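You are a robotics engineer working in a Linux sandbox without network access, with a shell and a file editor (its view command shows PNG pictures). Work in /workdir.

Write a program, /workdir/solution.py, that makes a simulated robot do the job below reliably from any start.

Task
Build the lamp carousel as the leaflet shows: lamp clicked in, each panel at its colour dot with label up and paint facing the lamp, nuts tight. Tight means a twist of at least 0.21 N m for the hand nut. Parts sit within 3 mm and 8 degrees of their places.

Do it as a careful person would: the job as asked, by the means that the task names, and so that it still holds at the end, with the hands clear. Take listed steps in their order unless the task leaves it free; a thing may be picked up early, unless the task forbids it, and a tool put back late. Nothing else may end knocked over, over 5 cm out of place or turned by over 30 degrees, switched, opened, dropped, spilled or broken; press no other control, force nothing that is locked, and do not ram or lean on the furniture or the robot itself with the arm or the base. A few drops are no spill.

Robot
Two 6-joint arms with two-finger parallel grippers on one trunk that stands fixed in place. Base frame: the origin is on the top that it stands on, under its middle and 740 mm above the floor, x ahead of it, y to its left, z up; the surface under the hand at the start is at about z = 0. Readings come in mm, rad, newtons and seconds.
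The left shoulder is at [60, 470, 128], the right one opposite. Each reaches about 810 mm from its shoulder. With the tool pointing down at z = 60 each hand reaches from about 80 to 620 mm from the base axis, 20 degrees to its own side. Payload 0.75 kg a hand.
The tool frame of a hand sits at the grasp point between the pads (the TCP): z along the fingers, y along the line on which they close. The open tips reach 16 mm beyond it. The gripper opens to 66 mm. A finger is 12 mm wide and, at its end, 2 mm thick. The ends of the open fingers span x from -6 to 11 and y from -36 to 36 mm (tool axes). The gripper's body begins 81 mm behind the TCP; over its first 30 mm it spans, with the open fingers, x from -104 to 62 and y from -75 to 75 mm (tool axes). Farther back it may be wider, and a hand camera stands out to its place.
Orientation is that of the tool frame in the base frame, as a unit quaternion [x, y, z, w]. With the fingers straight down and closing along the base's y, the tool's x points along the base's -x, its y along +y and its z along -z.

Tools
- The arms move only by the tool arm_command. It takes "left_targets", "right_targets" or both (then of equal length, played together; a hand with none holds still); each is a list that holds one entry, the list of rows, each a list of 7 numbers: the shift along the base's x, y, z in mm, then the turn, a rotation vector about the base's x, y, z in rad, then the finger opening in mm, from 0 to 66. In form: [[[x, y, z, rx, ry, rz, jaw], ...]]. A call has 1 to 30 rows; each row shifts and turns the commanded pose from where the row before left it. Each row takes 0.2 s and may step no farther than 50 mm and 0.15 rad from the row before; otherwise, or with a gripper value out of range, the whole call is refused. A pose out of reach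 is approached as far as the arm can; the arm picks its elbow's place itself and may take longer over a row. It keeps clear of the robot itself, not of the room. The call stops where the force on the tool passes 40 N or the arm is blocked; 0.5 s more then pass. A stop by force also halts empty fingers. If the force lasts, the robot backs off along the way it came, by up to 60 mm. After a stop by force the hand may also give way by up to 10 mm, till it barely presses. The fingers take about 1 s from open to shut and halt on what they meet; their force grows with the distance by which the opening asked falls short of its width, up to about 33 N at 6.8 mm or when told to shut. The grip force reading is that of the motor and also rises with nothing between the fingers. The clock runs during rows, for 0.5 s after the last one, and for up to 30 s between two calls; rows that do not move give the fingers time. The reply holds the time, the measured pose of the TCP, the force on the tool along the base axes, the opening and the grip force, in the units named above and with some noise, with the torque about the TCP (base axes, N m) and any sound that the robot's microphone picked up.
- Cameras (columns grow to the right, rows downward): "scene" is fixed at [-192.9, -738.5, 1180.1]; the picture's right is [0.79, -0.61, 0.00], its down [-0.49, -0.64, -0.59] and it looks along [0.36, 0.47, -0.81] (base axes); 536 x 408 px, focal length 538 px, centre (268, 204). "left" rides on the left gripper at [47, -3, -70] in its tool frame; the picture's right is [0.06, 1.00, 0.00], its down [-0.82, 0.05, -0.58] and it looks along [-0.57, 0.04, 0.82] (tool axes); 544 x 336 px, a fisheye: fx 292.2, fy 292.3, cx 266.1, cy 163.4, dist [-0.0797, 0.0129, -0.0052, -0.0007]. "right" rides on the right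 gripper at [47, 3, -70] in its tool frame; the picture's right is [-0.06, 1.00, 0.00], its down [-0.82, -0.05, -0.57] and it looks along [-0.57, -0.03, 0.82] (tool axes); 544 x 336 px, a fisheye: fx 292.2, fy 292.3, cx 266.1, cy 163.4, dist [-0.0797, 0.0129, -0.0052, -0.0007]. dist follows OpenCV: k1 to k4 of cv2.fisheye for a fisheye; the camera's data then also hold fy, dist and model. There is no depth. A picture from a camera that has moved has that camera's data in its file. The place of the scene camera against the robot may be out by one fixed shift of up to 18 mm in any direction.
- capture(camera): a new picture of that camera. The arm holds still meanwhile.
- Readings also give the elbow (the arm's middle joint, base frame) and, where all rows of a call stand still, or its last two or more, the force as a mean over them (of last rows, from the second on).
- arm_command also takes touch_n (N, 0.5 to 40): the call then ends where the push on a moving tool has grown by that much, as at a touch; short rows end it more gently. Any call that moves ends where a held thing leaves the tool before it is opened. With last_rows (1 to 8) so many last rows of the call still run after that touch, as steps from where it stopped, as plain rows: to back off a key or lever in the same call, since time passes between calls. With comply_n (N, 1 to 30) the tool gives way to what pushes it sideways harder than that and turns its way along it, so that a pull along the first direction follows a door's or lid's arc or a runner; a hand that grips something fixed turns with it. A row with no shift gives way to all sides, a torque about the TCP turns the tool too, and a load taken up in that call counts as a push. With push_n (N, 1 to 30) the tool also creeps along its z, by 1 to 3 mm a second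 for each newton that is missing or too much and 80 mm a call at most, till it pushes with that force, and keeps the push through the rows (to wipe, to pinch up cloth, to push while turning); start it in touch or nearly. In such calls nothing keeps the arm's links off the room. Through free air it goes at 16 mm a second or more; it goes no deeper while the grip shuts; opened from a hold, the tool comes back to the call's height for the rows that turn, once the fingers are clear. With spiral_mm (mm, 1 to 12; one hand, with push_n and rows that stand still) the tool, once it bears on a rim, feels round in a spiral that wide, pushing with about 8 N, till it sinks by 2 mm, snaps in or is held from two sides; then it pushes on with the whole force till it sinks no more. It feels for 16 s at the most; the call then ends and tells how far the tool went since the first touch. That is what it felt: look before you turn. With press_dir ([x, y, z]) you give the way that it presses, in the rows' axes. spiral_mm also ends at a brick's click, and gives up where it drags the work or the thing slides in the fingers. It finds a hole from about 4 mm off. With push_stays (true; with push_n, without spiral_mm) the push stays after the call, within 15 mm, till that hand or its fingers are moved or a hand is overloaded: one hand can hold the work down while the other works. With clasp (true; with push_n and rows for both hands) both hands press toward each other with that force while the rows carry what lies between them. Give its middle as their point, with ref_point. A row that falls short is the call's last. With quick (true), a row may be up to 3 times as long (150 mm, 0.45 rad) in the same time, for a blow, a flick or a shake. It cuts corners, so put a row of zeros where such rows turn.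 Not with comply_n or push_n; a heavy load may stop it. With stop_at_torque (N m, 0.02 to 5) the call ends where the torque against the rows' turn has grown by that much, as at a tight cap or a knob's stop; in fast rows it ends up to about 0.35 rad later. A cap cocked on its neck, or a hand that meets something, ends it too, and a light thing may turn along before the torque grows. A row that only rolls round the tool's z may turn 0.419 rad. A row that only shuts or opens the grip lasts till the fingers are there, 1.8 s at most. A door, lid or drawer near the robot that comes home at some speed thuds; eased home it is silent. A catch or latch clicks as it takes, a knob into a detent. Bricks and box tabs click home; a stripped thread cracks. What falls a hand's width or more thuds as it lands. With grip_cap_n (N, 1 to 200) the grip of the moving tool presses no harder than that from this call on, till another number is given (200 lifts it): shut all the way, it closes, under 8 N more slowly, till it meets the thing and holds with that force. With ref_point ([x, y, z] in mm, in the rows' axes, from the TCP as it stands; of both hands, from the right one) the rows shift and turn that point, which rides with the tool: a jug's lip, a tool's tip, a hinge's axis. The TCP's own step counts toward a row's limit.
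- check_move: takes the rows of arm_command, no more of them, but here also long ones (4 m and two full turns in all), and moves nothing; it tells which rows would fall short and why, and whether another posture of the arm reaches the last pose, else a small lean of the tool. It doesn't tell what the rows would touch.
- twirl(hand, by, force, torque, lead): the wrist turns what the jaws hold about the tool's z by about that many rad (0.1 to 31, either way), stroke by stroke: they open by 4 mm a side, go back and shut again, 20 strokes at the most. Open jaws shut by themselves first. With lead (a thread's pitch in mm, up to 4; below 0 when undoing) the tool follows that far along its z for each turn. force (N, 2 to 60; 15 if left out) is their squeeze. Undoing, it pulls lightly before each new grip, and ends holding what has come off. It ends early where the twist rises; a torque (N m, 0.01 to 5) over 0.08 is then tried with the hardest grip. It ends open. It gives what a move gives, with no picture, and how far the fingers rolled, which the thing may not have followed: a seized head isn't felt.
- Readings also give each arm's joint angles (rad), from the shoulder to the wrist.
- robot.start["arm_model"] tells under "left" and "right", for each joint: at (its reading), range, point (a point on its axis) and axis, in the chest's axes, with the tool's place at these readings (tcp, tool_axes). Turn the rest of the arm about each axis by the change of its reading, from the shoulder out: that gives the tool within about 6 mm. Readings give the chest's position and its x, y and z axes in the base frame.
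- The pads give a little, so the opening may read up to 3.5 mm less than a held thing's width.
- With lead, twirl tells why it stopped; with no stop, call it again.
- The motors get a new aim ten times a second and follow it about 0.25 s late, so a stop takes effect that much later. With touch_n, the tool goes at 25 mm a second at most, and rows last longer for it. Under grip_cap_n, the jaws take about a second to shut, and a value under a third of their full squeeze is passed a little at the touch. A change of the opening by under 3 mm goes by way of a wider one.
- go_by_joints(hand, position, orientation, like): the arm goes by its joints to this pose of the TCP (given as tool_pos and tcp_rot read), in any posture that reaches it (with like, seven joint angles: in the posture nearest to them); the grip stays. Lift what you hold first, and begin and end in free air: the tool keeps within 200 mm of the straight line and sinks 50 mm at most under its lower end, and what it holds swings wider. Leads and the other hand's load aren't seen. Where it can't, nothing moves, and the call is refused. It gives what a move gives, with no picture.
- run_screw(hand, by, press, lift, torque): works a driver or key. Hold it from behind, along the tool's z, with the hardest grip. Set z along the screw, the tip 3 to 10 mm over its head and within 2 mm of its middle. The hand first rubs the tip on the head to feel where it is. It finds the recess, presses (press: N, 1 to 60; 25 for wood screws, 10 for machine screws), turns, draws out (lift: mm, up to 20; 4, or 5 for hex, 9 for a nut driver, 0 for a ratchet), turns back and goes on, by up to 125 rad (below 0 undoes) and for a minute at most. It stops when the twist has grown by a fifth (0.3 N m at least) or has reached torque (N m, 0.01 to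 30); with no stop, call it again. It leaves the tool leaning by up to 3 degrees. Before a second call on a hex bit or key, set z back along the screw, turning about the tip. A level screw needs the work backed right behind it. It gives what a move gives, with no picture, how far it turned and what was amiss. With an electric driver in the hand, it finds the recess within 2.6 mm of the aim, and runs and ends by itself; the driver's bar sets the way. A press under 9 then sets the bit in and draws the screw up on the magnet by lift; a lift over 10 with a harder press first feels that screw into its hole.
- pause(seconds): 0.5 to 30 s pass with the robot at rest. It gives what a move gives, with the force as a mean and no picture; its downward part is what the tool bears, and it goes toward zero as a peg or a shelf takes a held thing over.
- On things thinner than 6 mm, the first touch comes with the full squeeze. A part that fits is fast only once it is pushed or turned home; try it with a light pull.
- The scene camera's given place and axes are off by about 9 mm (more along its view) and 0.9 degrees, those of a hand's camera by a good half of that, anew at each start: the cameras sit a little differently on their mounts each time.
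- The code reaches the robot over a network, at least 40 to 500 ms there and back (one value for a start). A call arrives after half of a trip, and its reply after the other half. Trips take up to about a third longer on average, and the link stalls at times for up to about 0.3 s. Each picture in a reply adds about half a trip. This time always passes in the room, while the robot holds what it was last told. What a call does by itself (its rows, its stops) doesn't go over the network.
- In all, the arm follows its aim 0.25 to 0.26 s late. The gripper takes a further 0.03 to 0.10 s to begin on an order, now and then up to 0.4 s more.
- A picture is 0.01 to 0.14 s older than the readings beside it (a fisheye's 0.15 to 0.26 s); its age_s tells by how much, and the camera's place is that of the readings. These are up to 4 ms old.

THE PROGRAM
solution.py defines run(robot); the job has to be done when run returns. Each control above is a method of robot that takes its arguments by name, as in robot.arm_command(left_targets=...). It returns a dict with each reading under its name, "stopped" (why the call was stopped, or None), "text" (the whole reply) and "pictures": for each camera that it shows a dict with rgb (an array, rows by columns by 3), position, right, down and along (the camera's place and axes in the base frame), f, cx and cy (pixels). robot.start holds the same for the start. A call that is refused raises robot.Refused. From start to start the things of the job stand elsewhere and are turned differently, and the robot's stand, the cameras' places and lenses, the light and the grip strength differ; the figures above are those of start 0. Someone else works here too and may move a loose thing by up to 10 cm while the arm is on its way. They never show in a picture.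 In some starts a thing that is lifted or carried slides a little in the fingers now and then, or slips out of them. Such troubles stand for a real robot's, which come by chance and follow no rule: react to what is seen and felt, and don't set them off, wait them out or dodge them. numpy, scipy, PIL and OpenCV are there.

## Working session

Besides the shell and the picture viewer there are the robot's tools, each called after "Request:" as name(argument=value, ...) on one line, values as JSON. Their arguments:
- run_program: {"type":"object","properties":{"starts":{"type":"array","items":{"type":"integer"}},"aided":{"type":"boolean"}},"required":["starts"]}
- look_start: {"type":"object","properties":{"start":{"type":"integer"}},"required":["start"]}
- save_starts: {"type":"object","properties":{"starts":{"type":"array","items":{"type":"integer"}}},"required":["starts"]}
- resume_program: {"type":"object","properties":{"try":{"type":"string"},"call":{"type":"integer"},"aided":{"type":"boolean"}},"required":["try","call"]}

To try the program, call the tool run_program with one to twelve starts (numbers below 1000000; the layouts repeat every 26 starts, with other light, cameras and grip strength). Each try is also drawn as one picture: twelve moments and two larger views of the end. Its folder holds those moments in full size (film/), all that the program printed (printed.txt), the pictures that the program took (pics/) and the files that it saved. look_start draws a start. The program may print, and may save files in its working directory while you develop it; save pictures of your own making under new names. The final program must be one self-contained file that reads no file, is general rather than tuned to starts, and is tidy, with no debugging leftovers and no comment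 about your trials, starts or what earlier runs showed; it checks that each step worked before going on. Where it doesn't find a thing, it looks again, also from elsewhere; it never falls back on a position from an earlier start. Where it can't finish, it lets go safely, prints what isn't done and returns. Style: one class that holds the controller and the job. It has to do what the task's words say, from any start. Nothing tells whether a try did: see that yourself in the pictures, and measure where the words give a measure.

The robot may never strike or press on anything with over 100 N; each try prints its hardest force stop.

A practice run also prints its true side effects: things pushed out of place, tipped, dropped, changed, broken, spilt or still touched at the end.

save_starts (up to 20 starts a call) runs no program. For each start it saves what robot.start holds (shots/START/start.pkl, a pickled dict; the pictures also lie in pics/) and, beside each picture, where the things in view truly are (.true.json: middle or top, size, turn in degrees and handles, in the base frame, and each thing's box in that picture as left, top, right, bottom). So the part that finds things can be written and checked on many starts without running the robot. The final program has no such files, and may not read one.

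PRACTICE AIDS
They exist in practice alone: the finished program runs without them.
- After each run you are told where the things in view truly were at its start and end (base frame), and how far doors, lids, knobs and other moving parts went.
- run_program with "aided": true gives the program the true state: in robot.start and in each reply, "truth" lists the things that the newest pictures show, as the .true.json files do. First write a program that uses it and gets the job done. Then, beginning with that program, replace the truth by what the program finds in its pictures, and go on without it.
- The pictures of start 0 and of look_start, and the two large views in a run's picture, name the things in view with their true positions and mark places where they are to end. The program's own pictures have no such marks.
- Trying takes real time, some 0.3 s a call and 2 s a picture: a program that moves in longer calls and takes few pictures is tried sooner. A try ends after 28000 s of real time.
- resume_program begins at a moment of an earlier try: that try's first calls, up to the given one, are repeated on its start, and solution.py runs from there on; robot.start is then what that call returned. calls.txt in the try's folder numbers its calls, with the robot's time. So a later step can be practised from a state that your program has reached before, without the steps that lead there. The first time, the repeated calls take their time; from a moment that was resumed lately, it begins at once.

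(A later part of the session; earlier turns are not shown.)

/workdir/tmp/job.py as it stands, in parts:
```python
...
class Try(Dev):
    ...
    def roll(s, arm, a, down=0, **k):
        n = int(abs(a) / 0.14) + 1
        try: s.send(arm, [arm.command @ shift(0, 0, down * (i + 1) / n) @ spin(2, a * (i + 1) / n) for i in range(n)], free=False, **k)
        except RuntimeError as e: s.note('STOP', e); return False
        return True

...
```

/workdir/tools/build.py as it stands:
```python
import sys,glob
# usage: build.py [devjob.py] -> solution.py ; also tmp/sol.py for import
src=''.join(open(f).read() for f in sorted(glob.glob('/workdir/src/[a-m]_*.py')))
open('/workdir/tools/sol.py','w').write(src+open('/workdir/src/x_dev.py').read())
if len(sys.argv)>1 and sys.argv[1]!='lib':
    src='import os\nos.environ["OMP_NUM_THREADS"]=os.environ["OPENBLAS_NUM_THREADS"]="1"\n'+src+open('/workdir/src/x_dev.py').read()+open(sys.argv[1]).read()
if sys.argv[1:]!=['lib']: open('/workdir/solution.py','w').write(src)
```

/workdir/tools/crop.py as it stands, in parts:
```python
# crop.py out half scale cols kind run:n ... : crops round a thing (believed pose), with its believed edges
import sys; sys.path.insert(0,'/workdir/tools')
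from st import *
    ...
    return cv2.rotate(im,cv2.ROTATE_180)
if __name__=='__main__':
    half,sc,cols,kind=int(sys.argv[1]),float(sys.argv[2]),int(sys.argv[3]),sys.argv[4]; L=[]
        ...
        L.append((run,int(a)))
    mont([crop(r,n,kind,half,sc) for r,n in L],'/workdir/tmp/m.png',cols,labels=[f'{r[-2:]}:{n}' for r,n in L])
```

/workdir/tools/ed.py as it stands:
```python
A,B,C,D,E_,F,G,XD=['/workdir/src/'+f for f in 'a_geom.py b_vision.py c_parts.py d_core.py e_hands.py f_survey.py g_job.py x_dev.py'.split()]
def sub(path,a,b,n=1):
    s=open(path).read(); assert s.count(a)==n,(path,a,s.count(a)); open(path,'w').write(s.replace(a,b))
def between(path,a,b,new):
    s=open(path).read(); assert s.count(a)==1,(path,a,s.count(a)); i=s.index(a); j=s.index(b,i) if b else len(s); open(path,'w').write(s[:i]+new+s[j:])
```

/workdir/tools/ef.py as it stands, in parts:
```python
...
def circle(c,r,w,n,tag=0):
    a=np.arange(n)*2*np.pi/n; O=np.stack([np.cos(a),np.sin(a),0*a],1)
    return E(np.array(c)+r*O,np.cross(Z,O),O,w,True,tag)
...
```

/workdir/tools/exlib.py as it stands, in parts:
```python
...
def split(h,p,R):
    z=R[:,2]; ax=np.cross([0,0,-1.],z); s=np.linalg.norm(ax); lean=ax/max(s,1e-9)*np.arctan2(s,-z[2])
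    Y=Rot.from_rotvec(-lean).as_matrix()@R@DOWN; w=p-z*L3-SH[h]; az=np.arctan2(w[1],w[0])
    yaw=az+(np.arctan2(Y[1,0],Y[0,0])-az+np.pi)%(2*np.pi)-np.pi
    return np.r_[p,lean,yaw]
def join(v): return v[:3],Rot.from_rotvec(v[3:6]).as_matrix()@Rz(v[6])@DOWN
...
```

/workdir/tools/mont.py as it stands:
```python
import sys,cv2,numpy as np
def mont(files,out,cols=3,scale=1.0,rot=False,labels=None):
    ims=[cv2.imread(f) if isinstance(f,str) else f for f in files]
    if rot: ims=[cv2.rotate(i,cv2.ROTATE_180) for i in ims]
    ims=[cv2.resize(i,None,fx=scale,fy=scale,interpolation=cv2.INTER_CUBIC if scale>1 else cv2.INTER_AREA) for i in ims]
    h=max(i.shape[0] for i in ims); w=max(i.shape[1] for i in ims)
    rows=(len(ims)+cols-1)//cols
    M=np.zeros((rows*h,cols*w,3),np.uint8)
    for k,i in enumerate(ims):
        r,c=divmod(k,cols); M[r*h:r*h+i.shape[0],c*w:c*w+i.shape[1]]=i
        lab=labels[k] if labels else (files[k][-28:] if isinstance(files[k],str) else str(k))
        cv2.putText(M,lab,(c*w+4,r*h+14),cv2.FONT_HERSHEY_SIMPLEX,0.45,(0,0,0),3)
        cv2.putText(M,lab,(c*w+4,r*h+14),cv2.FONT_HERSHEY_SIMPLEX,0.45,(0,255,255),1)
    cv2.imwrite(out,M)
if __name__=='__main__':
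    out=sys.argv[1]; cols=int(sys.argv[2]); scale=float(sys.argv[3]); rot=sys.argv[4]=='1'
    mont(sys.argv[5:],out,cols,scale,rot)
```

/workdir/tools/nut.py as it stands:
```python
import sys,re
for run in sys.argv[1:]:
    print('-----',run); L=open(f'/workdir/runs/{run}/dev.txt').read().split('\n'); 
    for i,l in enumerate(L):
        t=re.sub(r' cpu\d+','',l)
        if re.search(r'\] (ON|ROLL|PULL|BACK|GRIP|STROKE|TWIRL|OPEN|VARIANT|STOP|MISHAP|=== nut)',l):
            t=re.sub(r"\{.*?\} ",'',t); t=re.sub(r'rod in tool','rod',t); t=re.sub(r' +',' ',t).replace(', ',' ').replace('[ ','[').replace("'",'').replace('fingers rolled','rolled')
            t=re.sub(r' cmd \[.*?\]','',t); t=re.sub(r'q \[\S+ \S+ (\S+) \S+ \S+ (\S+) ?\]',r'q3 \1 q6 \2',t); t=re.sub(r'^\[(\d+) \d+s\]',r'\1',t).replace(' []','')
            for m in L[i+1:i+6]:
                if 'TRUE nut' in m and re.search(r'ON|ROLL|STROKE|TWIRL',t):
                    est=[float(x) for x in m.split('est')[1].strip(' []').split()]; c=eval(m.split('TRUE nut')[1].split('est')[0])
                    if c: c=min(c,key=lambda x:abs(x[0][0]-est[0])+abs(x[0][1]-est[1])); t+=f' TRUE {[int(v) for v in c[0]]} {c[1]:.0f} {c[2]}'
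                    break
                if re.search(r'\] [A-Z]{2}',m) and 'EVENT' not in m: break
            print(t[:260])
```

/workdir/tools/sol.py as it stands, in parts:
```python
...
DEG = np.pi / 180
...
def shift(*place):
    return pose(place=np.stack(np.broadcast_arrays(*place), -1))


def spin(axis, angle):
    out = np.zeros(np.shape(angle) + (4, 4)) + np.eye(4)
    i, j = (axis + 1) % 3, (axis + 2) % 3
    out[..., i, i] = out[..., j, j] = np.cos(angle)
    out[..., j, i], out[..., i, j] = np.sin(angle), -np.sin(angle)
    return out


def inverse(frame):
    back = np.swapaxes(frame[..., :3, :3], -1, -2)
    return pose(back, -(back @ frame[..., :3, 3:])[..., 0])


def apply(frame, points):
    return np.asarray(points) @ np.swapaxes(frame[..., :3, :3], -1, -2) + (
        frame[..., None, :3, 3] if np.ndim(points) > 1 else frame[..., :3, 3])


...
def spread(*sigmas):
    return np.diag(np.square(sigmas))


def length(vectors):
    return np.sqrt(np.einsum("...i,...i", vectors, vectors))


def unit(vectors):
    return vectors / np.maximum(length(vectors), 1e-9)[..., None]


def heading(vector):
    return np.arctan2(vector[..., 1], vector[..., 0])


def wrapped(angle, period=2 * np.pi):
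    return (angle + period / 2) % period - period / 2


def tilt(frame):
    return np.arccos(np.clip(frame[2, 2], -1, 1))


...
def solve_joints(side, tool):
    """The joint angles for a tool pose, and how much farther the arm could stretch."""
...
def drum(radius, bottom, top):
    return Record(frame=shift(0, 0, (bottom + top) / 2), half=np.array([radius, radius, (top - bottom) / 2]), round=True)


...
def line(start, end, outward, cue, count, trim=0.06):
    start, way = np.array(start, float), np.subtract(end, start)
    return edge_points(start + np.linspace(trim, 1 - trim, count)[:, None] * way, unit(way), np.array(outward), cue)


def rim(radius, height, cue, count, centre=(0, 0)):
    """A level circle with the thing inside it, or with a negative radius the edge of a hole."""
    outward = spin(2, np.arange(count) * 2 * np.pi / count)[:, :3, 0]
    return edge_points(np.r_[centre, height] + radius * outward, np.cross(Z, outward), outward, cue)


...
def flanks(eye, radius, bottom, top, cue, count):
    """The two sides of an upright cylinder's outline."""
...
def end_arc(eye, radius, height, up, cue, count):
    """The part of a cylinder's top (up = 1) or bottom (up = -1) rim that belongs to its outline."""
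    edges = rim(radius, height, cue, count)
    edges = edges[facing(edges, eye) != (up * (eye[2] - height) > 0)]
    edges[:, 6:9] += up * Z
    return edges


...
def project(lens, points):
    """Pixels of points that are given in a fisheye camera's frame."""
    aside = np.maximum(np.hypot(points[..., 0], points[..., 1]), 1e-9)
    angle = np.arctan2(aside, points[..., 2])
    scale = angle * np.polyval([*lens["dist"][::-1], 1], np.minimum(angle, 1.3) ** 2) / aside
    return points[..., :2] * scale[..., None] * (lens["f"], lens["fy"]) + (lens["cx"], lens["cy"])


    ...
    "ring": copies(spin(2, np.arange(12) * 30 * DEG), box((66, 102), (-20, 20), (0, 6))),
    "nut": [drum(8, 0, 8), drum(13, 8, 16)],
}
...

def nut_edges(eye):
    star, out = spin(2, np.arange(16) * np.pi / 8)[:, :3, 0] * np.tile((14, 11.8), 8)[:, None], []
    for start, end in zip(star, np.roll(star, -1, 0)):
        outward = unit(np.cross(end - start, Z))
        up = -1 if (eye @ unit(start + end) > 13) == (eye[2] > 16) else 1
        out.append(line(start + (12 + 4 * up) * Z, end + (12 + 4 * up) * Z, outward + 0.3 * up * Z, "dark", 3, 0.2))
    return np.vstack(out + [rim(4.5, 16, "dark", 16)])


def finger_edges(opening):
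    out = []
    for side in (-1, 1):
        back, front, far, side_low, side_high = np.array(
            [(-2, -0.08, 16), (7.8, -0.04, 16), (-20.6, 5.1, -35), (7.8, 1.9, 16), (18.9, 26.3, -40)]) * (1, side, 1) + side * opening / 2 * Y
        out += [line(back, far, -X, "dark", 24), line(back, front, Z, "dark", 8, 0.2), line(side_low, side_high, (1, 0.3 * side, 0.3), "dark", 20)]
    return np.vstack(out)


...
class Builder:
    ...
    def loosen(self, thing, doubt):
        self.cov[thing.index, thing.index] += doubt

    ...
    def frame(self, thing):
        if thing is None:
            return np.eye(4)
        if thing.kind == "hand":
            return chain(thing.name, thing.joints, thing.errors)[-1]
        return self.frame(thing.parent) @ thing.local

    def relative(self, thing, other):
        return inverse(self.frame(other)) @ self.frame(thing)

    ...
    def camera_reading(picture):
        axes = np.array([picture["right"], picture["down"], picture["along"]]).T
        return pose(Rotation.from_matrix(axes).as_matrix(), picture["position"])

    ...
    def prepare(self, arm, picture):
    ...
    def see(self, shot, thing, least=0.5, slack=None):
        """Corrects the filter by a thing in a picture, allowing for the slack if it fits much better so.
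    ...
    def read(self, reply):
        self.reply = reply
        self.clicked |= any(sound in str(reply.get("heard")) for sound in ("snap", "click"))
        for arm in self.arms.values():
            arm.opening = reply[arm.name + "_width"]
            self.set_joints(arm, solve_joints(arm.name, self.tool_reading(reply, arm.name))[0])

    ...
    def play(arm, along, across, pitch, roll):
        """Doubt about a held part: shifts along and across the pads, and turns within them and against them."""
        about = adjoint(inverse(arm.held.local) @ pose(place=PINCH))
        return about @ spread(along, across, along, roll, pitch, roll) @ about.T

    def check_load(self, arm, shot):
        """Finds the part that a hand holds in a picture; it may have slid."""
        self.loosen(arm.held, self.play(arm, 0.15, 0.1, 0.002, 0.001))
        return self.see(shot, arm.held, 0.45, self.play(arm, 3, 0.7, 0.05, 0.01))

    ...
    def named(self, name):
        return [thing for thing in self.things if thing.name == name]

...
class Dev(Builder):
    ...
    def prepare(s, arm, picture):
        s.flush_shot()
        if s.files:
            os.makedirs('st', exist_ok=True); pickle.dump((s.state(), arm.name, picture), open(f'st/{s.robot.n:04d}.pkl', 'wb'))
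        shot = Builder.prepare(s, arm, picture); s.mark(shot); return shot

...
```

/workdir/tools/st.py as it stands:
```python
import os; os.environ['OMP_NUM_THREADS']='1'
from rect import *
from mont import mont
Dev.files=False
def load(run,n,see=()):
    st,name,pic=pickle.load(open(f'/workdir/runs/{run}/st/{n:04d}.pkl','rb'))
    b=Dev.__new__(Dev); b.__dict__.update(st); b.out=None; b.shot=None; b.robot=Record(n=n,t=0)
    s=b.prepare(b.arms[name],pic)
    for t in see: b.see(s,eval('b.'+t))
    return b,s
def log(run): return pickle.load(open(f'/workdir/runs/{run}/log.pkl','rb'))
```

```bash
cd /workdir; python3 tools/nut.py 020_start40 020_start41 020_start44 020_start29 020_start27 020_start26 | grep -A3 "STOP" | sed 's/"[a-z]* joints allow[^"]*"//; s/\[right joints allow[^]]*\]//' | cut -c1-330; tail -5 runs/020_start40/printed.txt; tail -3 runs/020_start40/calls.txt
```

```text
362 STOP the right arm stopped: stopped in row 20 (right hand): the torque grew by the amount asked; the commanded pose is now the measured one
362 STROKE rod [-0.6 -0.9 8.1] tcp [198.6 -13.5 170.8] F [-0.5 -1.3 0.1] T -0.18 w 26.6 q3 1.11 q6 0.22 [ stopped in row 20 (right hand): the torque grew by the amount asked; the commanded pose is
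364 TWIRL 1 rod [-1.6 3.7 0. ] tcp [195.6 -13.1 162.8] F [-0.9 -1.0 -0.8] T 0.04 w 66.0 q3 1.14 q6 2.64 [rolled: 0.768 strokes: 3] TRUE [457, 87, 8] -81 0
366 TWIRL 3.1 rod [0.5 -1.6 3.4] tcp [198.8 -12.3 166.0] F [-0.9 -2.8 -1.7] T -0.04 w 42.6 q3 1.11 q6 0.42 [rolled: 0.89 strokes: 2 stopped: the twist at the wrist rose to the torque asked for] TRUE [457, 87, 8] -81 0
--
385 STOP the right arm stopped: stopped in row 19 (right hand): the torque grew by the amount asked; the commanded pose is now the measured one
385 STROKE rod [-0.5 0.4 6.5] tcp [252.6 -47.9 164.6] F [0.4 0.4 0.6] T -0.18 w 26.2 q3 1.26 q6 0.33 [ stopped in row 19 (right hand): the torque grew by the amount asked; the commanded pose is no
387 TWIRL 1 rod [-0.3 0.3 6.3] tcp [252.6 -47.7 164.4] F [-0.4 0.7 0.4] T -0.06 w 41.6 q3 1.26 q6 0.54 [rolled: 0.209 strokes: 2 stopped: the twist at the wrist rose to the torque asked for] TRUE [254, -52, 152] 113 0
389 OPEN rod [-0.3 0.2 6.3] tcp [252.5 -47.6 164.4] F [-0.8 -1.1 -0.1] T -0.01 w 40.3 q3 1.26 q6 0.54 []
--
199 STOP the left arm stopped: stopped in row 4 (left hand): the held thing left the tool; the commanded pose is now the measured one
201 === nut right merit 0.153 lean 4 relay
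221 === nut left merit 0.284 lean 0 final
232 VARIANT 2
--
312 STOP the left arm stopped: stopped in row 19 (left hand): the torque grew by the amount asked; the commanded pose is now the measured one
312 STROKE rod [-0.5 -0.7 6.1] tcp [199.1 59.7 165.8] F [0.0 -0.8 1.2] T -0.14 w 27.2 q3 1.41 q6 -0. [ stopped in row 19 (left hand): the torque grew by the amount asked; the commanded pose is now 
314 TWIRL 1 rod [-0.8 -0.8 5.9] tcp [199.5 59.7 165.6] F [0.0 -0.4 -0.1] T -0.04 w 63.2 q3 1.41 q6 0.48 [rolled: 0.506 strokes: 2 stopped: the twist at the wrist rose to the torque asked for] TRUE [196, 56, 152] -52 0
316 OPEN rod [-0.7 -1. 5.9] tcp [199.7 59.6 165.6] F [1.2 -0.3 0.6] T -0.02 w 40.3 q3 1.41 q6 0.48 []
--
365 STOP the left arm stopped: stopped in row 4 (left hand): the held thing left the tool; the commanded pose is now the measured one
365 STROKE rod [2.8 1.3 6.9] tcp [368.5 35.5 169.3] F [-1.2 0.9 -0.2] T -0.03 w 0.1 q3 0.92 q6 1.97 [ stopped in row 4 (left hand): the held thing left the tool; the commanded pose is now the measu
367 TWIRL 1 rod [2.7 1.3 7. ] tcp [368.6 35.5 169.4] F [-1.2 1.2 -0.4] T -0.01 w 0.1 q3 0.92 q6 1.97 [rolled: 0.0 strokes: 0 stopped: the jaws are shut and hold nothing] TRUE [458, 57, 14] -106 90
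369 OPEN rod [2.8 1.6 7.9] tcp [368.4 35.8 170.3] F [-0.6 2.0 1.1] T -0.09 w 39.7 q3 0.92 q6 1.97 []
--
541 STOP the right arm stopped: stopped in row 9 (right hand): the held thing left the tool; the commanded pose is now the measured one
541 STROKE rod [1.5 -1.2 17.9] tcp [250.0 -76.8 180.1] F [0.2 -1.2 1.8] T -0.01 w 0.0 q3 1.45 q6 -1. [ stopped in row 9 (right hand): the held thing left the tool; the commanded pose is now the mea
543 TWIRL 1 rod [1.3 -0.1 18. ] tcp [251.0 -76.4 180.3] F [0.0 0.3 1.3] T 0.02 w 0.0 q3 1.45 q6 -1. [rolled: 0.0 strokes: 0 stopped: the jaws are shut and hold nothing] TRUE [221, 82, 155] 42 0
545 OPEN rod [0.9 -1. 18. ] tcp [250.5 -77.2 180.2] F [-0.8 -1.3 -0.3] T -0.01 w 40.0 q3 1.45 q6 -1. []
--
354 STOP the right arm stopped: stopped in row 12 (right hand): the torque grew by the amount asked; the commanded pose is now the measured one
354 STROKE rod [-1. -0.4 6. ] tcp [105.3 51.0 167.7] F [-0.3 -0.1 0.2] T -0.2 w 26.5 q3 0.9 q6 -0.32 [ head pan tilt: [0.016 1.201] stopped in row 12 (right hand): the torque grew by the amount as
356 TWIRL 1 rod [-3. -0.7 8.1] tcp [102.9 50.4 169.7] F [-0.4 -4.5 -1.6] T 0.05 w 66.2 q3 0.89 q6 0.66 [head pan tilt: [0.016 1.201] rolled: 0.995 strokes: 2] TRUE [-44, -100, 8] 111 0
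358 TWIRL 3.1 rod [-18.3 -0.7 11.3] tcp [90.2 61.8 173.5] F [0.4 -0.3 -1.8] T -0.07 w 41.2 q3 0.79 q6 2.01 [head pan tilt: [0.016 1.201] rolled: 1.239 strokes: 3 stopped: it turns too hard or the strokes slip at about 0.24 N m] TRUE [-44, -100, 8] 111 0
left to do [] calls 371 cpu 73
369 1038.8 s arm_command
370 1039.0 s capture
371 1039.5 s capture
```

```bash
cd /workdir; python3 - <<'E'
import pickle
for run in ('020_start40','020_start41','020_start44','020_start29','020_start27','020_start26'):
    L=pickle.load(open(f'runs/{run}/log.pkl','rb'))
    for n,name,k,r in L:
        if name=='twirl' and r['stopped']:
            t=[l for l in r['text'].split('\n') if not l.startswith(('left','right','chest','truth','time'))]
            print(run[-2:],n,k['by'],' | '.join(t)[:330])
E
```

```text
40 204 3.1 fingers rolled: 0.0 | strokes: 0 | stopped: the jaws are shut, and hold nothing
40 254 31 fingers rolled: 0.0 | strokes: 0 | stopped: the jaws are shut, and hold nothing
40 366 3.1 fingers rolled: 0.89 | strokes: 2 | stopped: the twist at the wrist rose to the torque asked for
41 273 3.1 fingers rolled: 1.1 | strokes: 3 | stopped: the arm has no room for the strokes
41 387 1 fingers rolled: 0.209 | strokes: 2 | stopped: the twist at the wrist rose to the torque asked for
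41 419 10 fingers rolled: 3.7 | strokes: 3 | stopped: the grip shut on nothing
44 196 10 fingers rolled: 0.873 | strokes: 3 | stopped: the twist at the wrist rose to the torque asked for
44 314 1 fingers rolled: 0.506 | strokes: 2 | stopped: the twist at the wrist rose to the torque asked for
44 355 31 fingers rolled: 6.65 | strokes: 6 | stopped: the twist at the wrist rose to the torque asked for
29 221 10 fingers rolled: 0.122 | strokes: 3 | stopped: the twist at the wrist rose to the torque asked for
29 281 3.1 fingers rolled: 0.0 | strokes: 0 | stopped: the jaws are shut, and hold nothing
29 321 1 heard: thud | fingers rolled: 0.0 | strokes: 0 | stopped: the grip shut on nothing
27 367 1 fingers rolled: 0.0 | strokes: 0 | stopped: the jaws are shut, and hold nothing
27 448 31 fingers rolled: 5.986 | strokes: 5 | stopped: the twist at the wrist rose to the torque asked for
27 543 1 fingers rolled: 0.0 | strokes: 0 | stopped: the jaws are shut, and hold nothing
26 210 10 head pan, tilt: [0.016, 1.201] | fingers rolled: 3.246 | strokes: 5 | stopped: the arm has no room for the strokes
26 358 3.1 head pan, tilt: [0.016, 1.201] | fingers rolled: 1.239 | strokes: 3 | stopped: it turns too hard, or the strokes slip, at about 0.24 N m
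```

```bash
cd /workdir; python3 - <<'E'
import pickle
L=pickle.load(open('runs/020_start41/log.pkl','rb'))
for n,name,k,r in L:
    if name=='capture' and n in range(386,393):
        tr=r['truth']; print(type(tr), tr.keys() if isinstance(tr,dict) else '')
        for t in (tr['things'] if isinstance(tr,dict) else tr):
            if 'nut' in t['name'] or 'base' in t['name'] or 'rod' in t['name']: print(n,t)
for n,name,k,r in L:
    if n in (385,387): print(r['text'][:1500]); print(list(r))
E
cat runs/020_start41/printed.txt | tail -20
```

```text
<class 'list'> 
386 {'name': 'carousel base', 'centre': [346.0, -64.0, 77.0], 'size': [216.0, 216.0, 153.0], 'yaw': 173.0, 'tilt': 0, 'foot_top_z': [0.0, 153.0]}
386 {'name': 'hand nut', 'centre': [402.0, 10.0, 158.0], 'size': [28.0, 28.0, 16.0], 'yaw': 144.0, 'tilt': 0, 'foot_top_z': [150.0, 166.0]}
386 {'name': 'hand nut', 'centre': [142.0, -296.0, 8.0], 'size': [28.0, 28.0, 16.0], 'yaw': -10.0, 'tilt': 0, 'foot_top_z': [0.0, 16.0]}
386 {'name': 'hand nut', 'centre': [254.0, -52.0, 152.0], 'size': [28.0, 28.0, 16.0], 'yaw': 123.0, 'tilt': 0, 'foot_top_z': [144.0, 160.0]}
<class 'list'> 
388 {'name': 'carousel base', 'centre': [346.0, -64.0, 77.0], 'size': [216.0, 216.0, 153.0], 'yaw': 173.0, 'tilt': 0, 'foot_top_z': [0.0, 153.0]}
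388 {'name': 'hand nut', 'centre': [402.0, 10.0, 158.0], 'size': [28.0, 28.0, 16.0], 'yaw': 144.0, 'tilt': 0, 'foot_top_z': [150.0, 166.0]}
388 {'name': 'hand nut', 'centre': [142.0, -296.0, 8.0], 'size': [28.0, 28.0, 16.0], 'yaw': -10.0, 'tilt': 0, 'foot_top_z': [0.0, 16.0]}
388 {'name': 'hand nut', 'centre': [254.0, -52.0, 152.0], 'size': [28.0, 28.0, 16.0], 'yaw': 113.0, 'tilt': 0, 'foot_top_z': [144.0, 160.0]}
<class 'list'> 
391 {'name': 'carousel base', 'centre': [346.0, -64.0, 77.0], 'size': [216.0, 216.0, 153.0], 'yaw': 173.0, 'tilt': 0, 'foot_top_z': [0.0, 153.0]}
391 {'name': 'hand nut', 'centre': [402.0, 10.0, 158.0], 'size': [28.0, 28.0, 16.0], 'yaw': 144.0, 'tilt': 0, 'foot_top_z': [150.0, 166.0]}
391 {'name': 'hand nut', 'centre': [142.0, -296.0, 8.0], 'size': [28.0, 28.0, 16.0], 'yaw': -10.0, 'tilt': 0, 'foot_top_z': [0.0, 16.0]}
391 {'name': 'hand nut', 'centre': [254.0, -52.0, 152.0], 'size': [28.0, 28.0, 16.0], 'yaw': 113.0, 'tilt': 0, 'foot_top_z': [144.0, 160.0]}
<class 'list'> 
392 {'name': 'carousel base', 'centre': [346.0, -64.0, 77.0], 'size': [216.0, 216.0, 153.0], 'yaw': 173.0, 'tilt': 0, 'foot_top_z': [0.0, 153.0]}
392 {'name': 'hand nut', 'centre': [402.0, 10.0, 158.0], 'size': [28.0, 28.0, 16.0], 'yaw': 144.0, 'tilt': 0, 'foot_top_z': [150.0, 166.0]}
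392 {'name': 'hand nut', 'centre': [142.0, -296.0, 8.0], 'size': [28.0, 28.0, 16.0], 'yaw': -10.0, 'tilt': 0, 'foot_top_z': [0.0, 16.0]}
392 {'name': 'hand nut', 'centre': [254.0, -52.0, 152.0], 'size': [28.0, 28.0, 16.0], 'yaw': 113.0, 'tilt': 0, 'foot_top_z': [144.0, 160.0]}
time_s: 702.6
left_tool_pos: [276.2, 125.8, 155.9]
left_tcp_rot: [0.585, 0.655, -0.333, 0.342]
left_contact_force: [0.1, -0.4, -1.1]
left_torque: [-0.04, 0.0, -0.05]
left_width: 40.1
left_gripper_force: 0.1
left_joint angles: [0.712, -0.122, 0.0, 2.29, 1.375, 0.653, -1.785]
left_elbow: [74.6, 454.7, 432.3]
right_tool_pos: [252.6, -47.9, 164.6]
right_tcp_rot: [-0.4, 0.916, -0.015, 0.007]
right_contact_force: [0.4, 0.4, 0.6]
right_torque: [-0.09, -0.04, -0.18]
right_width: 26.2
right_gripper_force: 14.9
right_joint angles: [1.157, 0.38, 0.0, 1.258, -0.031, 1.515, 0.335]
right_elbow: [125.4, -318.8, 385.2]
right joints allow a turn about the tool's z of: [2.618, -3.316]
chest position: [0.1, -0.1, 128.0]
chest axes: [[1.0, 0.0, 0.0], [0.0, 1.0, 0.0], [0.0, 0.0, 1.0]]
stopped in row 19 (right hand): the torque grew by the amount asked; the commanded pose is now the measured one
['stopped', 'text', 'time_s', 'left_tool_pos', 'left_tcp_rot', 'left_contact_force', 'left_torque', 'left_width', 'left_gripper_force', 'left_joint angles', 'left_elbow', 'right_tool_pos', 'right_tcp_rot', 'right_contact_force', 'right_torque', 'right_width', 'right_gripper_force', 'right_joint angles', 'right_elbow', "right joints allow a turn about the tool's z of", 'chest position', 'chest axes', 'stopped in row 19 (right hand)', 'truth']
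time_s: 715.2
left_tool_pos: [276.2, 125.8, 155.8]
left_tcp_rot: [0.585, 0.655, -0.333, 0.342]
left_contact_force: [-0.6, 0.1, -0.3]
left_mean force: [-0.05, 0.2, -0.1]
left_torque: [-0.03, 0.05, 0.0]
left_width: 40.1
left_gripper_force: 0.0
left_joint angles: [0.712, -0.122, 0.0, 2.29, 1.375, 0.653, -1.785]
left_elbow: [74.6, 454.7, 432.3]
right_tool_pos: [252.6, -47.7, 164.4]
right_tcp_rot: [-0.306, 0.952, -0.014, 0.009]
right_contact_force: [-0.4, 0.7, 0.4]
right_mean force: [0.18, 0.63, 0.23]
right_torque: [-0.02, -0.04, -0.06]
right_width: 41.6
right_gripper_force: 0.0
right_joint angles: [1.157, 0.38, 0.0, 1.26, -0.031, 1.511, 0.536]
right_elbow: [126.8, -319.3, 383.8]
chest position: [0.1, -0.1, 128.0]
chest axes: [[1.0, 0.0, 0.0], [0.0, 1.0, 0.0], [0.0, 0.0, 1.0]]
fingers rolled: 0.209
strokes: 2
stopped: the twist at the wrist rose to the torque asked for
['stopped', 'text', 'time_s', 'left_tool_pos', 'left_tcp_rot', 'left_contact_force', 'left_mean force', 'left_torque', 'left_width', 'left_gripper_force', 'left_joint angles', 'left_elbow', 'right_tool_pos', 'right_tcp_rot', 'right_contact_force', 'right_mean force', 'right_torque', 'right_width', 'right_gripper_force', 'right_joint angles', 'right_elbow', 'chest position', 'chest axes', 'fingers rolled', 'strokes', 'truth']
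left to do [] calls 424 cpu 77
```

```bash
cd /workdir; cp -r src bak/src_3; cat > tmp/e.py <<'E'
from ed import *
sub(C,'"nut": [drum(8, 0, 8), drum(13, 8, 16)],','"nut": [drum(7.3, 0, 5), drum(13, 5, 16)],')
between(C,'def nut_edges(eye):','def finger_edges','''def nut_edges(eye):
    """The outline of the star-shaped knob, its collar when seen from the side, and its hole when seen from above."""
    star, out = spin(2, np.arange(16) * np.pi / 8)[:, :3, 0] * np.tile((14, 11.8), 8)[:, None], []
    for start, end in zip(star, np.roll(star, -1, 0)):
        up = -1 if (eye @ unit(start + end) > 13) == (eye[2] > 16) else 1
        level = (10.5 + 5.5 * up) * Z
        out.append(line(start + level, end + level, unit(np.cross(end - start, Z)) + 0.3 * up * Z, "dark", 3, 0.2))
    bearings, elevation = wrapped(heading(star - eye) - heading(-eye)), np.arctan2(eye[2] - 10, length(eye[:2]))
    if elevation < 75 * DEG:
        out += [line(tip + 5 * Z, tip + 16 * Z, unit(tip), "dark", 6, 0.15) for tip in star[[bearings.argmin(), bearings.argmax()]]]
    if elevation < 35 * DEG:
        out += [flanks(eye, 7.3, 0, 4, "dark", 3), end_arc(eye, 7.3, 0, -1, "dark", 20)]
    return np.vstack(out + [rim(4.5, 16, "dark", 16)] * (elevation > 25 * DEG))


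''')
E
PYTHONPATH=tools python3 tmp/e.py; python3 tools/build.py lib; grep -n "sees nut" runs/020_start40/dev.txt | cut -c1-150 | awk -F'[][ ]' '{printf "%s ", $2}'; echo; grep -n "===" runs/020_start4[014]/dev.txt | grep nut | cut -c1-120; cat tools/rect.py | head -30
```

```text
22 22 22 22 22 22 22 22 22 22 22 22 22 168 168 174 174 176 176 178 178 180 180 182 182 183 183 185 185 186 186 188 188 189 189 191 192 192 194 194 195 195 208 209 214 220 222 224 224 226 226 228 229 229 231 232 232 234 235 235 258 259 265 267 274 276 276 278 278 280 280 282 283 283 285 286 286 370 371 
runs/020_start40/dev.txt:366:[164 308s cpu45] === nut right merit 0.041 lean 8 final
runs/020_start40/dev.txt:457:[209 382s cpu55] === nut right merit 0.268 lean 0 final
runs/020_start40/dev.txt:546:[259 698s cpu63] === nut right merit 0.266 lean 0 final
runs/020_start41/dev.txt:448:[215 321s cpu46] === nut right merit 0.004 lean 0 relay
runs/020_start41/dev.txt:473:[233 356s cpu51] === nut left merit 0.006 lean 12 final
runs/020_start41/dev.txt:549:[278 464s cpu60] === nut right merit 0.27 lean 0 final
runs/020_start41/dev.txt:691:[392 718s cpu71] === nut right merit 0.281 lean 0 final
runs/020_start44/dev.txt:327:[141 260s cpu42] === nut right merit 0.106 lean 0 relay
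runs/020_start44/dev.txt:355:[162 300s cpu45] === nut left merit 0.176 lean 0 final
runs/020_start44/dev.txt:423:[201 444s cpu53] === nut right merit 0.153 lean 4 relay
runs/020_start44/dev.txt:451:[221 482s cpu56] === nut left merit 0.284 lean 0 final
runs/020_start44/dev.txt:568:[319 732s cpu65] === nut right merit 0.253 lean 0 final
from sol import *
def rect(b,shot,thing,origin,u,v,ur,vr,sc=6,grid=5,gamma=1.0):
    us=np.arange(ur[0],ur[1],1/sc); vs=np.arange(vr[1],vr[0],-1/sc); U,V=np.meshgrid(us,vs)
    P=np.array(origin)+U[...,None]*u+V[...,None]*v
    uv=project(shot.lens,apply(b.relative(thing,shot.arm.camera),P.reshape(-1,3))).reshape(U.shape+(2,)).astype('f')
    im=cv2.remap(shot.lens['rgb'][:,:,::-1].copy(),uv,None,cv2.INTER_CUBIC); im=(255*(im/255)**gamma).astype(np.uint8); o=im.copy()
    for a in range(int(np.ceil(ur[0]/grid))*grid,int(ur[1])+1,grid):
        x=int((a-ur[0])*sc); cv2.line(o,(x,0),(x,len(vs)),(0,255,255) if a%(2*grid)==0 else (255,255,0),1)
    for a in range(int(np.ceil(vr[0]/grid))*grid,int(vr[1])+1,grid):
        y=int((vr[1]-a)*sc); cv2.line(o,(0,y),(len(us),y),(0,255,255) if a%(2*grid)==0 else (255,255,0),1)
    im=cv2.addWeighted(im,0.8,o,0.2,0)
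    for a in range(int(np.ceil(vr[0]/grid/2))*grid*2,int(vr[1])+1,2*grid): cv2.putText(im,str(a),(0,int((vr[1]-a)*sc)+4),0,0.4,(0,0,255),1)
    for a in range(int(np.ceil(ur[0]/grid/2))*grid*2,int(ur[1])+1,2*grid): cv2.putText(im,str(a),(int((a-ur[0])*sc)-6,10),0,0.4,(0,0,255),1)
    return im
def side(b,shot,thing,ur,vr,**k):
    eye=b.relative(shot.arm.camera,thing)[:3,3]; u=unit(np.cross(Z,eye))
    return rect(b,shot,thing,[0,0,0],u,Z,ur,vr,**k)
def hcat(ims):
    h=max(i.shape[0] for i in ims); return np.hstack([np.pad(i,((0,h-i.shape[0]),(0,4),(0,0))) for i in ims])
def vcat(ims):
    w=max(i.shape[1] for i in ims); return np.vstack([np.pad(i,((0,4),(0,w-i.shape[1]),(0,0))) for i in ims])
```

```bash
cd /workdir; cat > tools/rp.py <<'E'
# rp.py run n0 n1 : replays held-part pictures from state n0 on, with the present code, and compares with the truth
import sys; sys.path.insert(0,'/workdir/tools')
from st import *
from crop import crop
Dev.quiet=True
def picture(run,n): return pickle.load(open(f'/workdir/runs/{run}/st/{n:04d}.pkl','rb'))[1:]
def cut(b,s,t,half=45,sc=3):
    u,v=np.clip(project(s.lens,apply(b.relative(t,s.arm.camera),8*Z)),half,(544-half,336-half)).astype(int)
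    im=cv2.resize((255*(s.lens['rgb'][v-half:v+half,u-half:u+half,::-1]/255.)**0.7).astype(np.uint8),None,fx=sc,fy=sc,interpolation=cv2.INTER_CUBIC)
    for name,uv,fits in s.marks:
        if name in('left','right'): continue
        for p,f in zip(uv,fits): cv2.circle(im,tuple((((p-(u-half,v-half)+.5)*sc-.5)*16).round().astype(int)),18,(0,255,0) if f>.5 else (255,0,255),-1,cv2.LINE_AA,4)
    return cv2.rotate(im,cv2.ROTATE_180)
def replay(run,n0,n1,also=('ring',)):
    L=log(run); b,s=load(run,n0); arm=[a for a in b.arms.values() if a.held][0]; t=arm.held; ims=[]
    b.loosen(t,b.play(arm,1.5,0.3,0.02,0.01)+spread(0,0,0,0,0,0.1))
    for n,name,k,r in L:
        if not n0<=n<=n1: continue
        if name!='capture': b.read(r); continue
        side,pic=picture(run,n); a=b.arms[side]; a.joints=solve_joints(side,b.camera_reading(pic)@inverse(a.mount))[0]; s=b.prepare(a,pic)
        v=[b.see(s,x,0.45) for x in [b.base]+[y for nm in also for y in b.named(nm)]]+[b.check_load(arm,s)]
        tr=r['truth']; B=[x for x in tr if x['name']=='carousel base']; e=b.relative(t,b.base)@np.r_[0,0,8,1]; err=''
        if B:
            Bf=shift(*B[0]['centre'][:2],0)@spin(2,(B[0]['yaw']+90)*DEG); c=[apply(inverse(Bf),x['centre']) for x in tr if x['name']=='hand nut']
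            if c: err=(e[:3]-min(c,key=lambda p:length(p-e[:3]))).round(1)
        print(run[-2:],n,side[0],v,'sh',[round(m[2].mean(),2) for m in s.marks if m[0] not in('left','right')],'in hand',apply(t.local,8*Z).round(1),'tilt',round(tilt(b.frame(t))/DEG,1),'err',err)
        ims.append((f'{run[-2:]}:{n}{side[0]}',cut(b,s,t)))
    return ims
if __name__=='__main__':
    ims=[]
    for a in sys.argv[1:]:
        run,n0,n1=a.split(':'); ims+=replay(run.replace('_','_start'),int(n0),int(n1))
    mont([i for _,i in ims],'/workdir/tmp/m.png',7,labels=[l for l,_ in ims])
E
python3 tools/rp.py 020_40:174:195 020_40:220:235 020_40:274:286
```

```text
Traceback (most recent call last):
  File "/workdir/tools/rp.py", line 32, in <module>
    run,n0,n1=a.split(':'); ims+=replay(run.replace('_','_start'),int(n0),int(n1))
                                 ~~~~~~^^^^^^^^^^^^^^^^^^^^^^^^^^^^^^^^^^^^^^^^^^^
  File "/workdir/tools/rp.py", line 21, in replay
    v=[b.see(s,x,0.45) for x in [b.base]+[y for nm in also for y in b.named(nm)]]+[b.check_load(arm,s)]
                                                                                   ~~~~~~~~~~~~^^^^^^^
  File "/workdir/tools/sol.py", line 1207, in check_load
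    return self.see(shot, arm.held, 0.45, self.play(arm, 3, 0.7, 0.05, 0.01))
           ~~~~~~~~^^^^^^^^^^^^^^^^^^^^^^^^^^^^^^^^^^^^^^^^^^^^^^^^^^^^^^^^^^
  File "/workdir/tools/sol.py", line 834, in see
    found = self.match(shot, thing)
  File "/workdir/tools/sol.py", line 1691, in match
    f = Builder.match(s, shot, thing, *a, **k)
  File "/workdir/tools/sol.py", line 820, in match
    edges = self.visible_edges(thing, self.frame(camera), self.solids((thing, shot.arm), cameras=True))
  File "/workdir/tools/sol.py", line 809, in visible_edges
    edges = EDGES[thing.kind](eye)
  File "/workdir/tools/sol.py", line 557, in nut_edges
    return np.vstack(out + [rim(4.5, 16, "dark", 16)] * (elevation > 25 * DEG))
                           ~~~~~~~~~~~~~~~~~~~~~~~~~~~^~~~~~~~~~~~~~~~~~~~~~~~
TypeError: can't multiply sequence by non-int of type 'numpy.bool'
```

```bash
cd /workdir; cat > tmp/e.py <<'E'
from ed import *
sub(C,'''    return np.vstack(out + [rim(4.5, 16, "dark", 16)] * (elevation > 25 * DEG))''','''    if elevation > 25 * DEG:
        out.append(rim(4.5, 16, "dark", 16))
    return np.vstack(out)''')
E
PYTHONPATH=tools python3 tmp/e.py; python3 tools/build.py lib; python3 tools/rp.py 020_40:174:195 020_40:220:235 020_40:274:286
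```

```text
40 174 r [None, None, True] sh [np.float64(0.9)] in hand [-1.7 -0.4 15.3] tilt 2.6 err [ 1.3  0.9 -2.6]
40 176 r [True, True, True] sh [np.float64(0.93), np.float64(0.98), np.float64(0.77)] in hand [-1.7 -0.4 15.3] tilt 4.9 err [ 1.4  1.6 -2.8]
40 178 l [True, True, False] sh [np.float64(0.72), np.float64(0.81), np.float64(0.41), np.float64(0.5)] in hand [-1.7 -0.4 15.3] tilt 5.1 err [ 2.1  2.1 -2.2]
40 180 l [True, True, True] sh [np.float64(0.8), np.float64(0.9), np.float64(0.58), np.float64(0.46)] in hand [-0.6 -0.2 13.4] tilt 6.1 err [-0.6  0.1  0.2]
40 182 r [True, True, True] sh [np.float64(0.94), np.float64(0.93), np.float64(0.75)] in hand [-0.6 -0.2 13.5] tilt 6.4 err [-0.5  0.7  0.2]
40 183 l [True, True, True] sh [np.float64(0.79), np.float64(0.92), np.float64(0.64), np.float64(0.64)] in hand [-0.4 -0.1 13.1] tilt 6.4 err [-0.9  0.4  0.7]
40 185 r [True, True, True] sh [np.float64(0.94), np.float64(0.96), np.float64(0.79)] in hand [-0.5 -0.2 13.1] tilt 6.2 err [-0.8  0.2 -0.2]
40 186 l [True, True, True] sh [np.float64(0.79), np.float64(0.9), np.float64(0.63), np.float64(0.64)] in hand [-0.3 -0.1 12.9] tilt 6.2 err [-1.1  0.   0.1]
40 188 r [True, True, True] sh [np.float64(0.94), np.float64(0.99), np.float64(0.8)] in hand [-0.3 -0.2 12.9] tilt 7.7 err [-0.3  0.1 -0.1]
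40 189 l [True, True, True] sh [np.float64(0.79), np.float64(0.89), np.float64(0.62), np.float64(0.63)] in hand [-0.1 -0.2 12.6] tilt 7.7 err [-0.6 -0.   0.3]
40 191 r [True, True, True] sh [np.float64(0.94), np.float64(0.98), np.float64(0.78)] in hand [-0.1 -0.2 12.7] tilt 7.9 err [-0.9  0.7 -0.1]
40 192 l [True, True, True] sh [np.float64(0.79), np.float64(0.9), np.float64(0.6), np.float64(0.5)] in hand [-0.  -0.2 12.4] tilt 7.9 err [-1.1  0.6  0.2]
40 194 r [True, True, True] sh [np.float64(0.92), np.float64(0.98), np.float64(0.84)] in hand [-0.  -0.2 12.5] tilt 8.4 err [-0.6 -0.2  0.8]
40 195 l [True, True, True] sh [np.float64(0.78), np.float64(0.9), np.float64(0.62), np.float64(0.62)] in hand [ 0.1 -0.2 12.3] tilt 8.4 err [-0.8 -0.3  0.1]
40 220 r [True, None, True] sh [np.float64(0.87), np.float64(0.9)] in hand [-0.9 -0.2 13.9] tilt 2.0 err [-190.6 -338.6   10.3]
40 222 r [True, True, True] sh [np.float64(0.84), np.float64(0.91), np.float64(0.76)] in hand [-1.  -0.2 14.1] tilt 2.2 err [-178.3 -227.5  162. ]
40 224 l [True, True, True] sh [np.float64(0.83), np.float64(0.95), np.float64(0.7), np.float64(0.62)] in hand [-0.2 -0.2 12.8] tilt 2.9 err [-178.9 -228.7  163.5]
40 226 l [True, True, True] sh [np.float64(0.81), np.float64(0.98), np.float64(0.75)] in hand [-0.  -0.1 12.7] tilt 2.6 err [-179.3 -229.1  163.5]
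40 228 r [True, True, True] sh [np.float64(0.81), np.float64(0.98), np.float64(0.76)] in hand [-0.1 -0.1 12.7] tilt 6.2 err [-180.3 -231.8  157.7]
40 229 l [True, True, True] sh [np.float64(0.79), np.float64(0.98), np.float64(0.71)] in hand [ 0.1 -0.1 12.4] tilt 6.1 err [-180.4 -232.   158.1]
40 231 r [True, True, True] sh [np.float64(0.85), np.float64(0.94), np.float64(0.7)] in hand [ 0.  -0.1 12.5] tilt 6.6 err [-180.  -228.8  158.3]
40 232 l [True, True, True] sh [np.float64(0.83), np.float64(0.97), np.float64(0.72)] in hand [ 0.1 -0.1 12.3] tilt 6.4 err [-180.1 -228.9  158.5]
40 234 r [True, True, True] sh [np.float64(0.8), np.float64(0.94), np.float64(0.73)] in hand [ 0.  -0.  12.4] tilt 5.8 err [-179.5 -228.9  157.3]
40 235 l [True, True, True] sh [np.float64(0.82), np.float64(0.98), np.float64(0.71)] in hand [ 0.2 -0.1 12.2] tilt 5.7 err [-179.5 -229.   157.6]
40 274 r [None, None, True] sh [np.float64(0.9)] in hand [-1.  -0.2 15.3] tilt 1.6 err [-369.5 -371.9    9.9]
40 276 r [True, True, True] sh [np.float64(0.9), np.float64(0.9), np.float64(0.62), np.float64(0.62)] in hand [-1.  -0.2 15.4] tilt 2.7 err [-258.6  -89.1  162.8]
40 278 l [True, True, True] sh [np.float64(0.82), np.float64(0.91), np.float64(0.52), np.float64(0.56)] in hand [-0.8 -0.3 15. ] tilt 2.6 err [-257.9  -89.1  164.2]
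40 280 l [True, True, True] sh [np.float64(0.81), np.float64(0.84), np.float64(0.72)] in hand [-0.8 -0.2 14.9] tilt 2.8 err [-257.7  -88.9  164.4]
40 282 r [True, True, True] sh [np.float64(0.89), np.float64(0.94), np.float64(0.8)] in hand [-0.8 -0.2 15. ] tilt 2.1 err [-257.7  -88.2  159.4]
40 283 l [True, True, True] sh [np.float64(0.81), np.float64(0.82), np.float64(0.58), np.float64(0.59)] in hand [-0.5 -0.1 14.4] tilt 1.8 err [-257.8  -88.5  160.1]
40 285 r [True, True, True] sh [np.float64(0.88), np.float64(1.0), np.float64(0.81)] in hand [-0.5 -0.1 14.5] tilt 2.3 err [-257.7  -91.8  160.7]
40 286 l [True, True, True] sh [np.float64(0.8), np.float64(0.82), np.float64(0.55), np.float64(0.55)] in hand [-0.4 -0.1 14.3] tilt 2.2 err [-257.7  -91.9  160.9]
```

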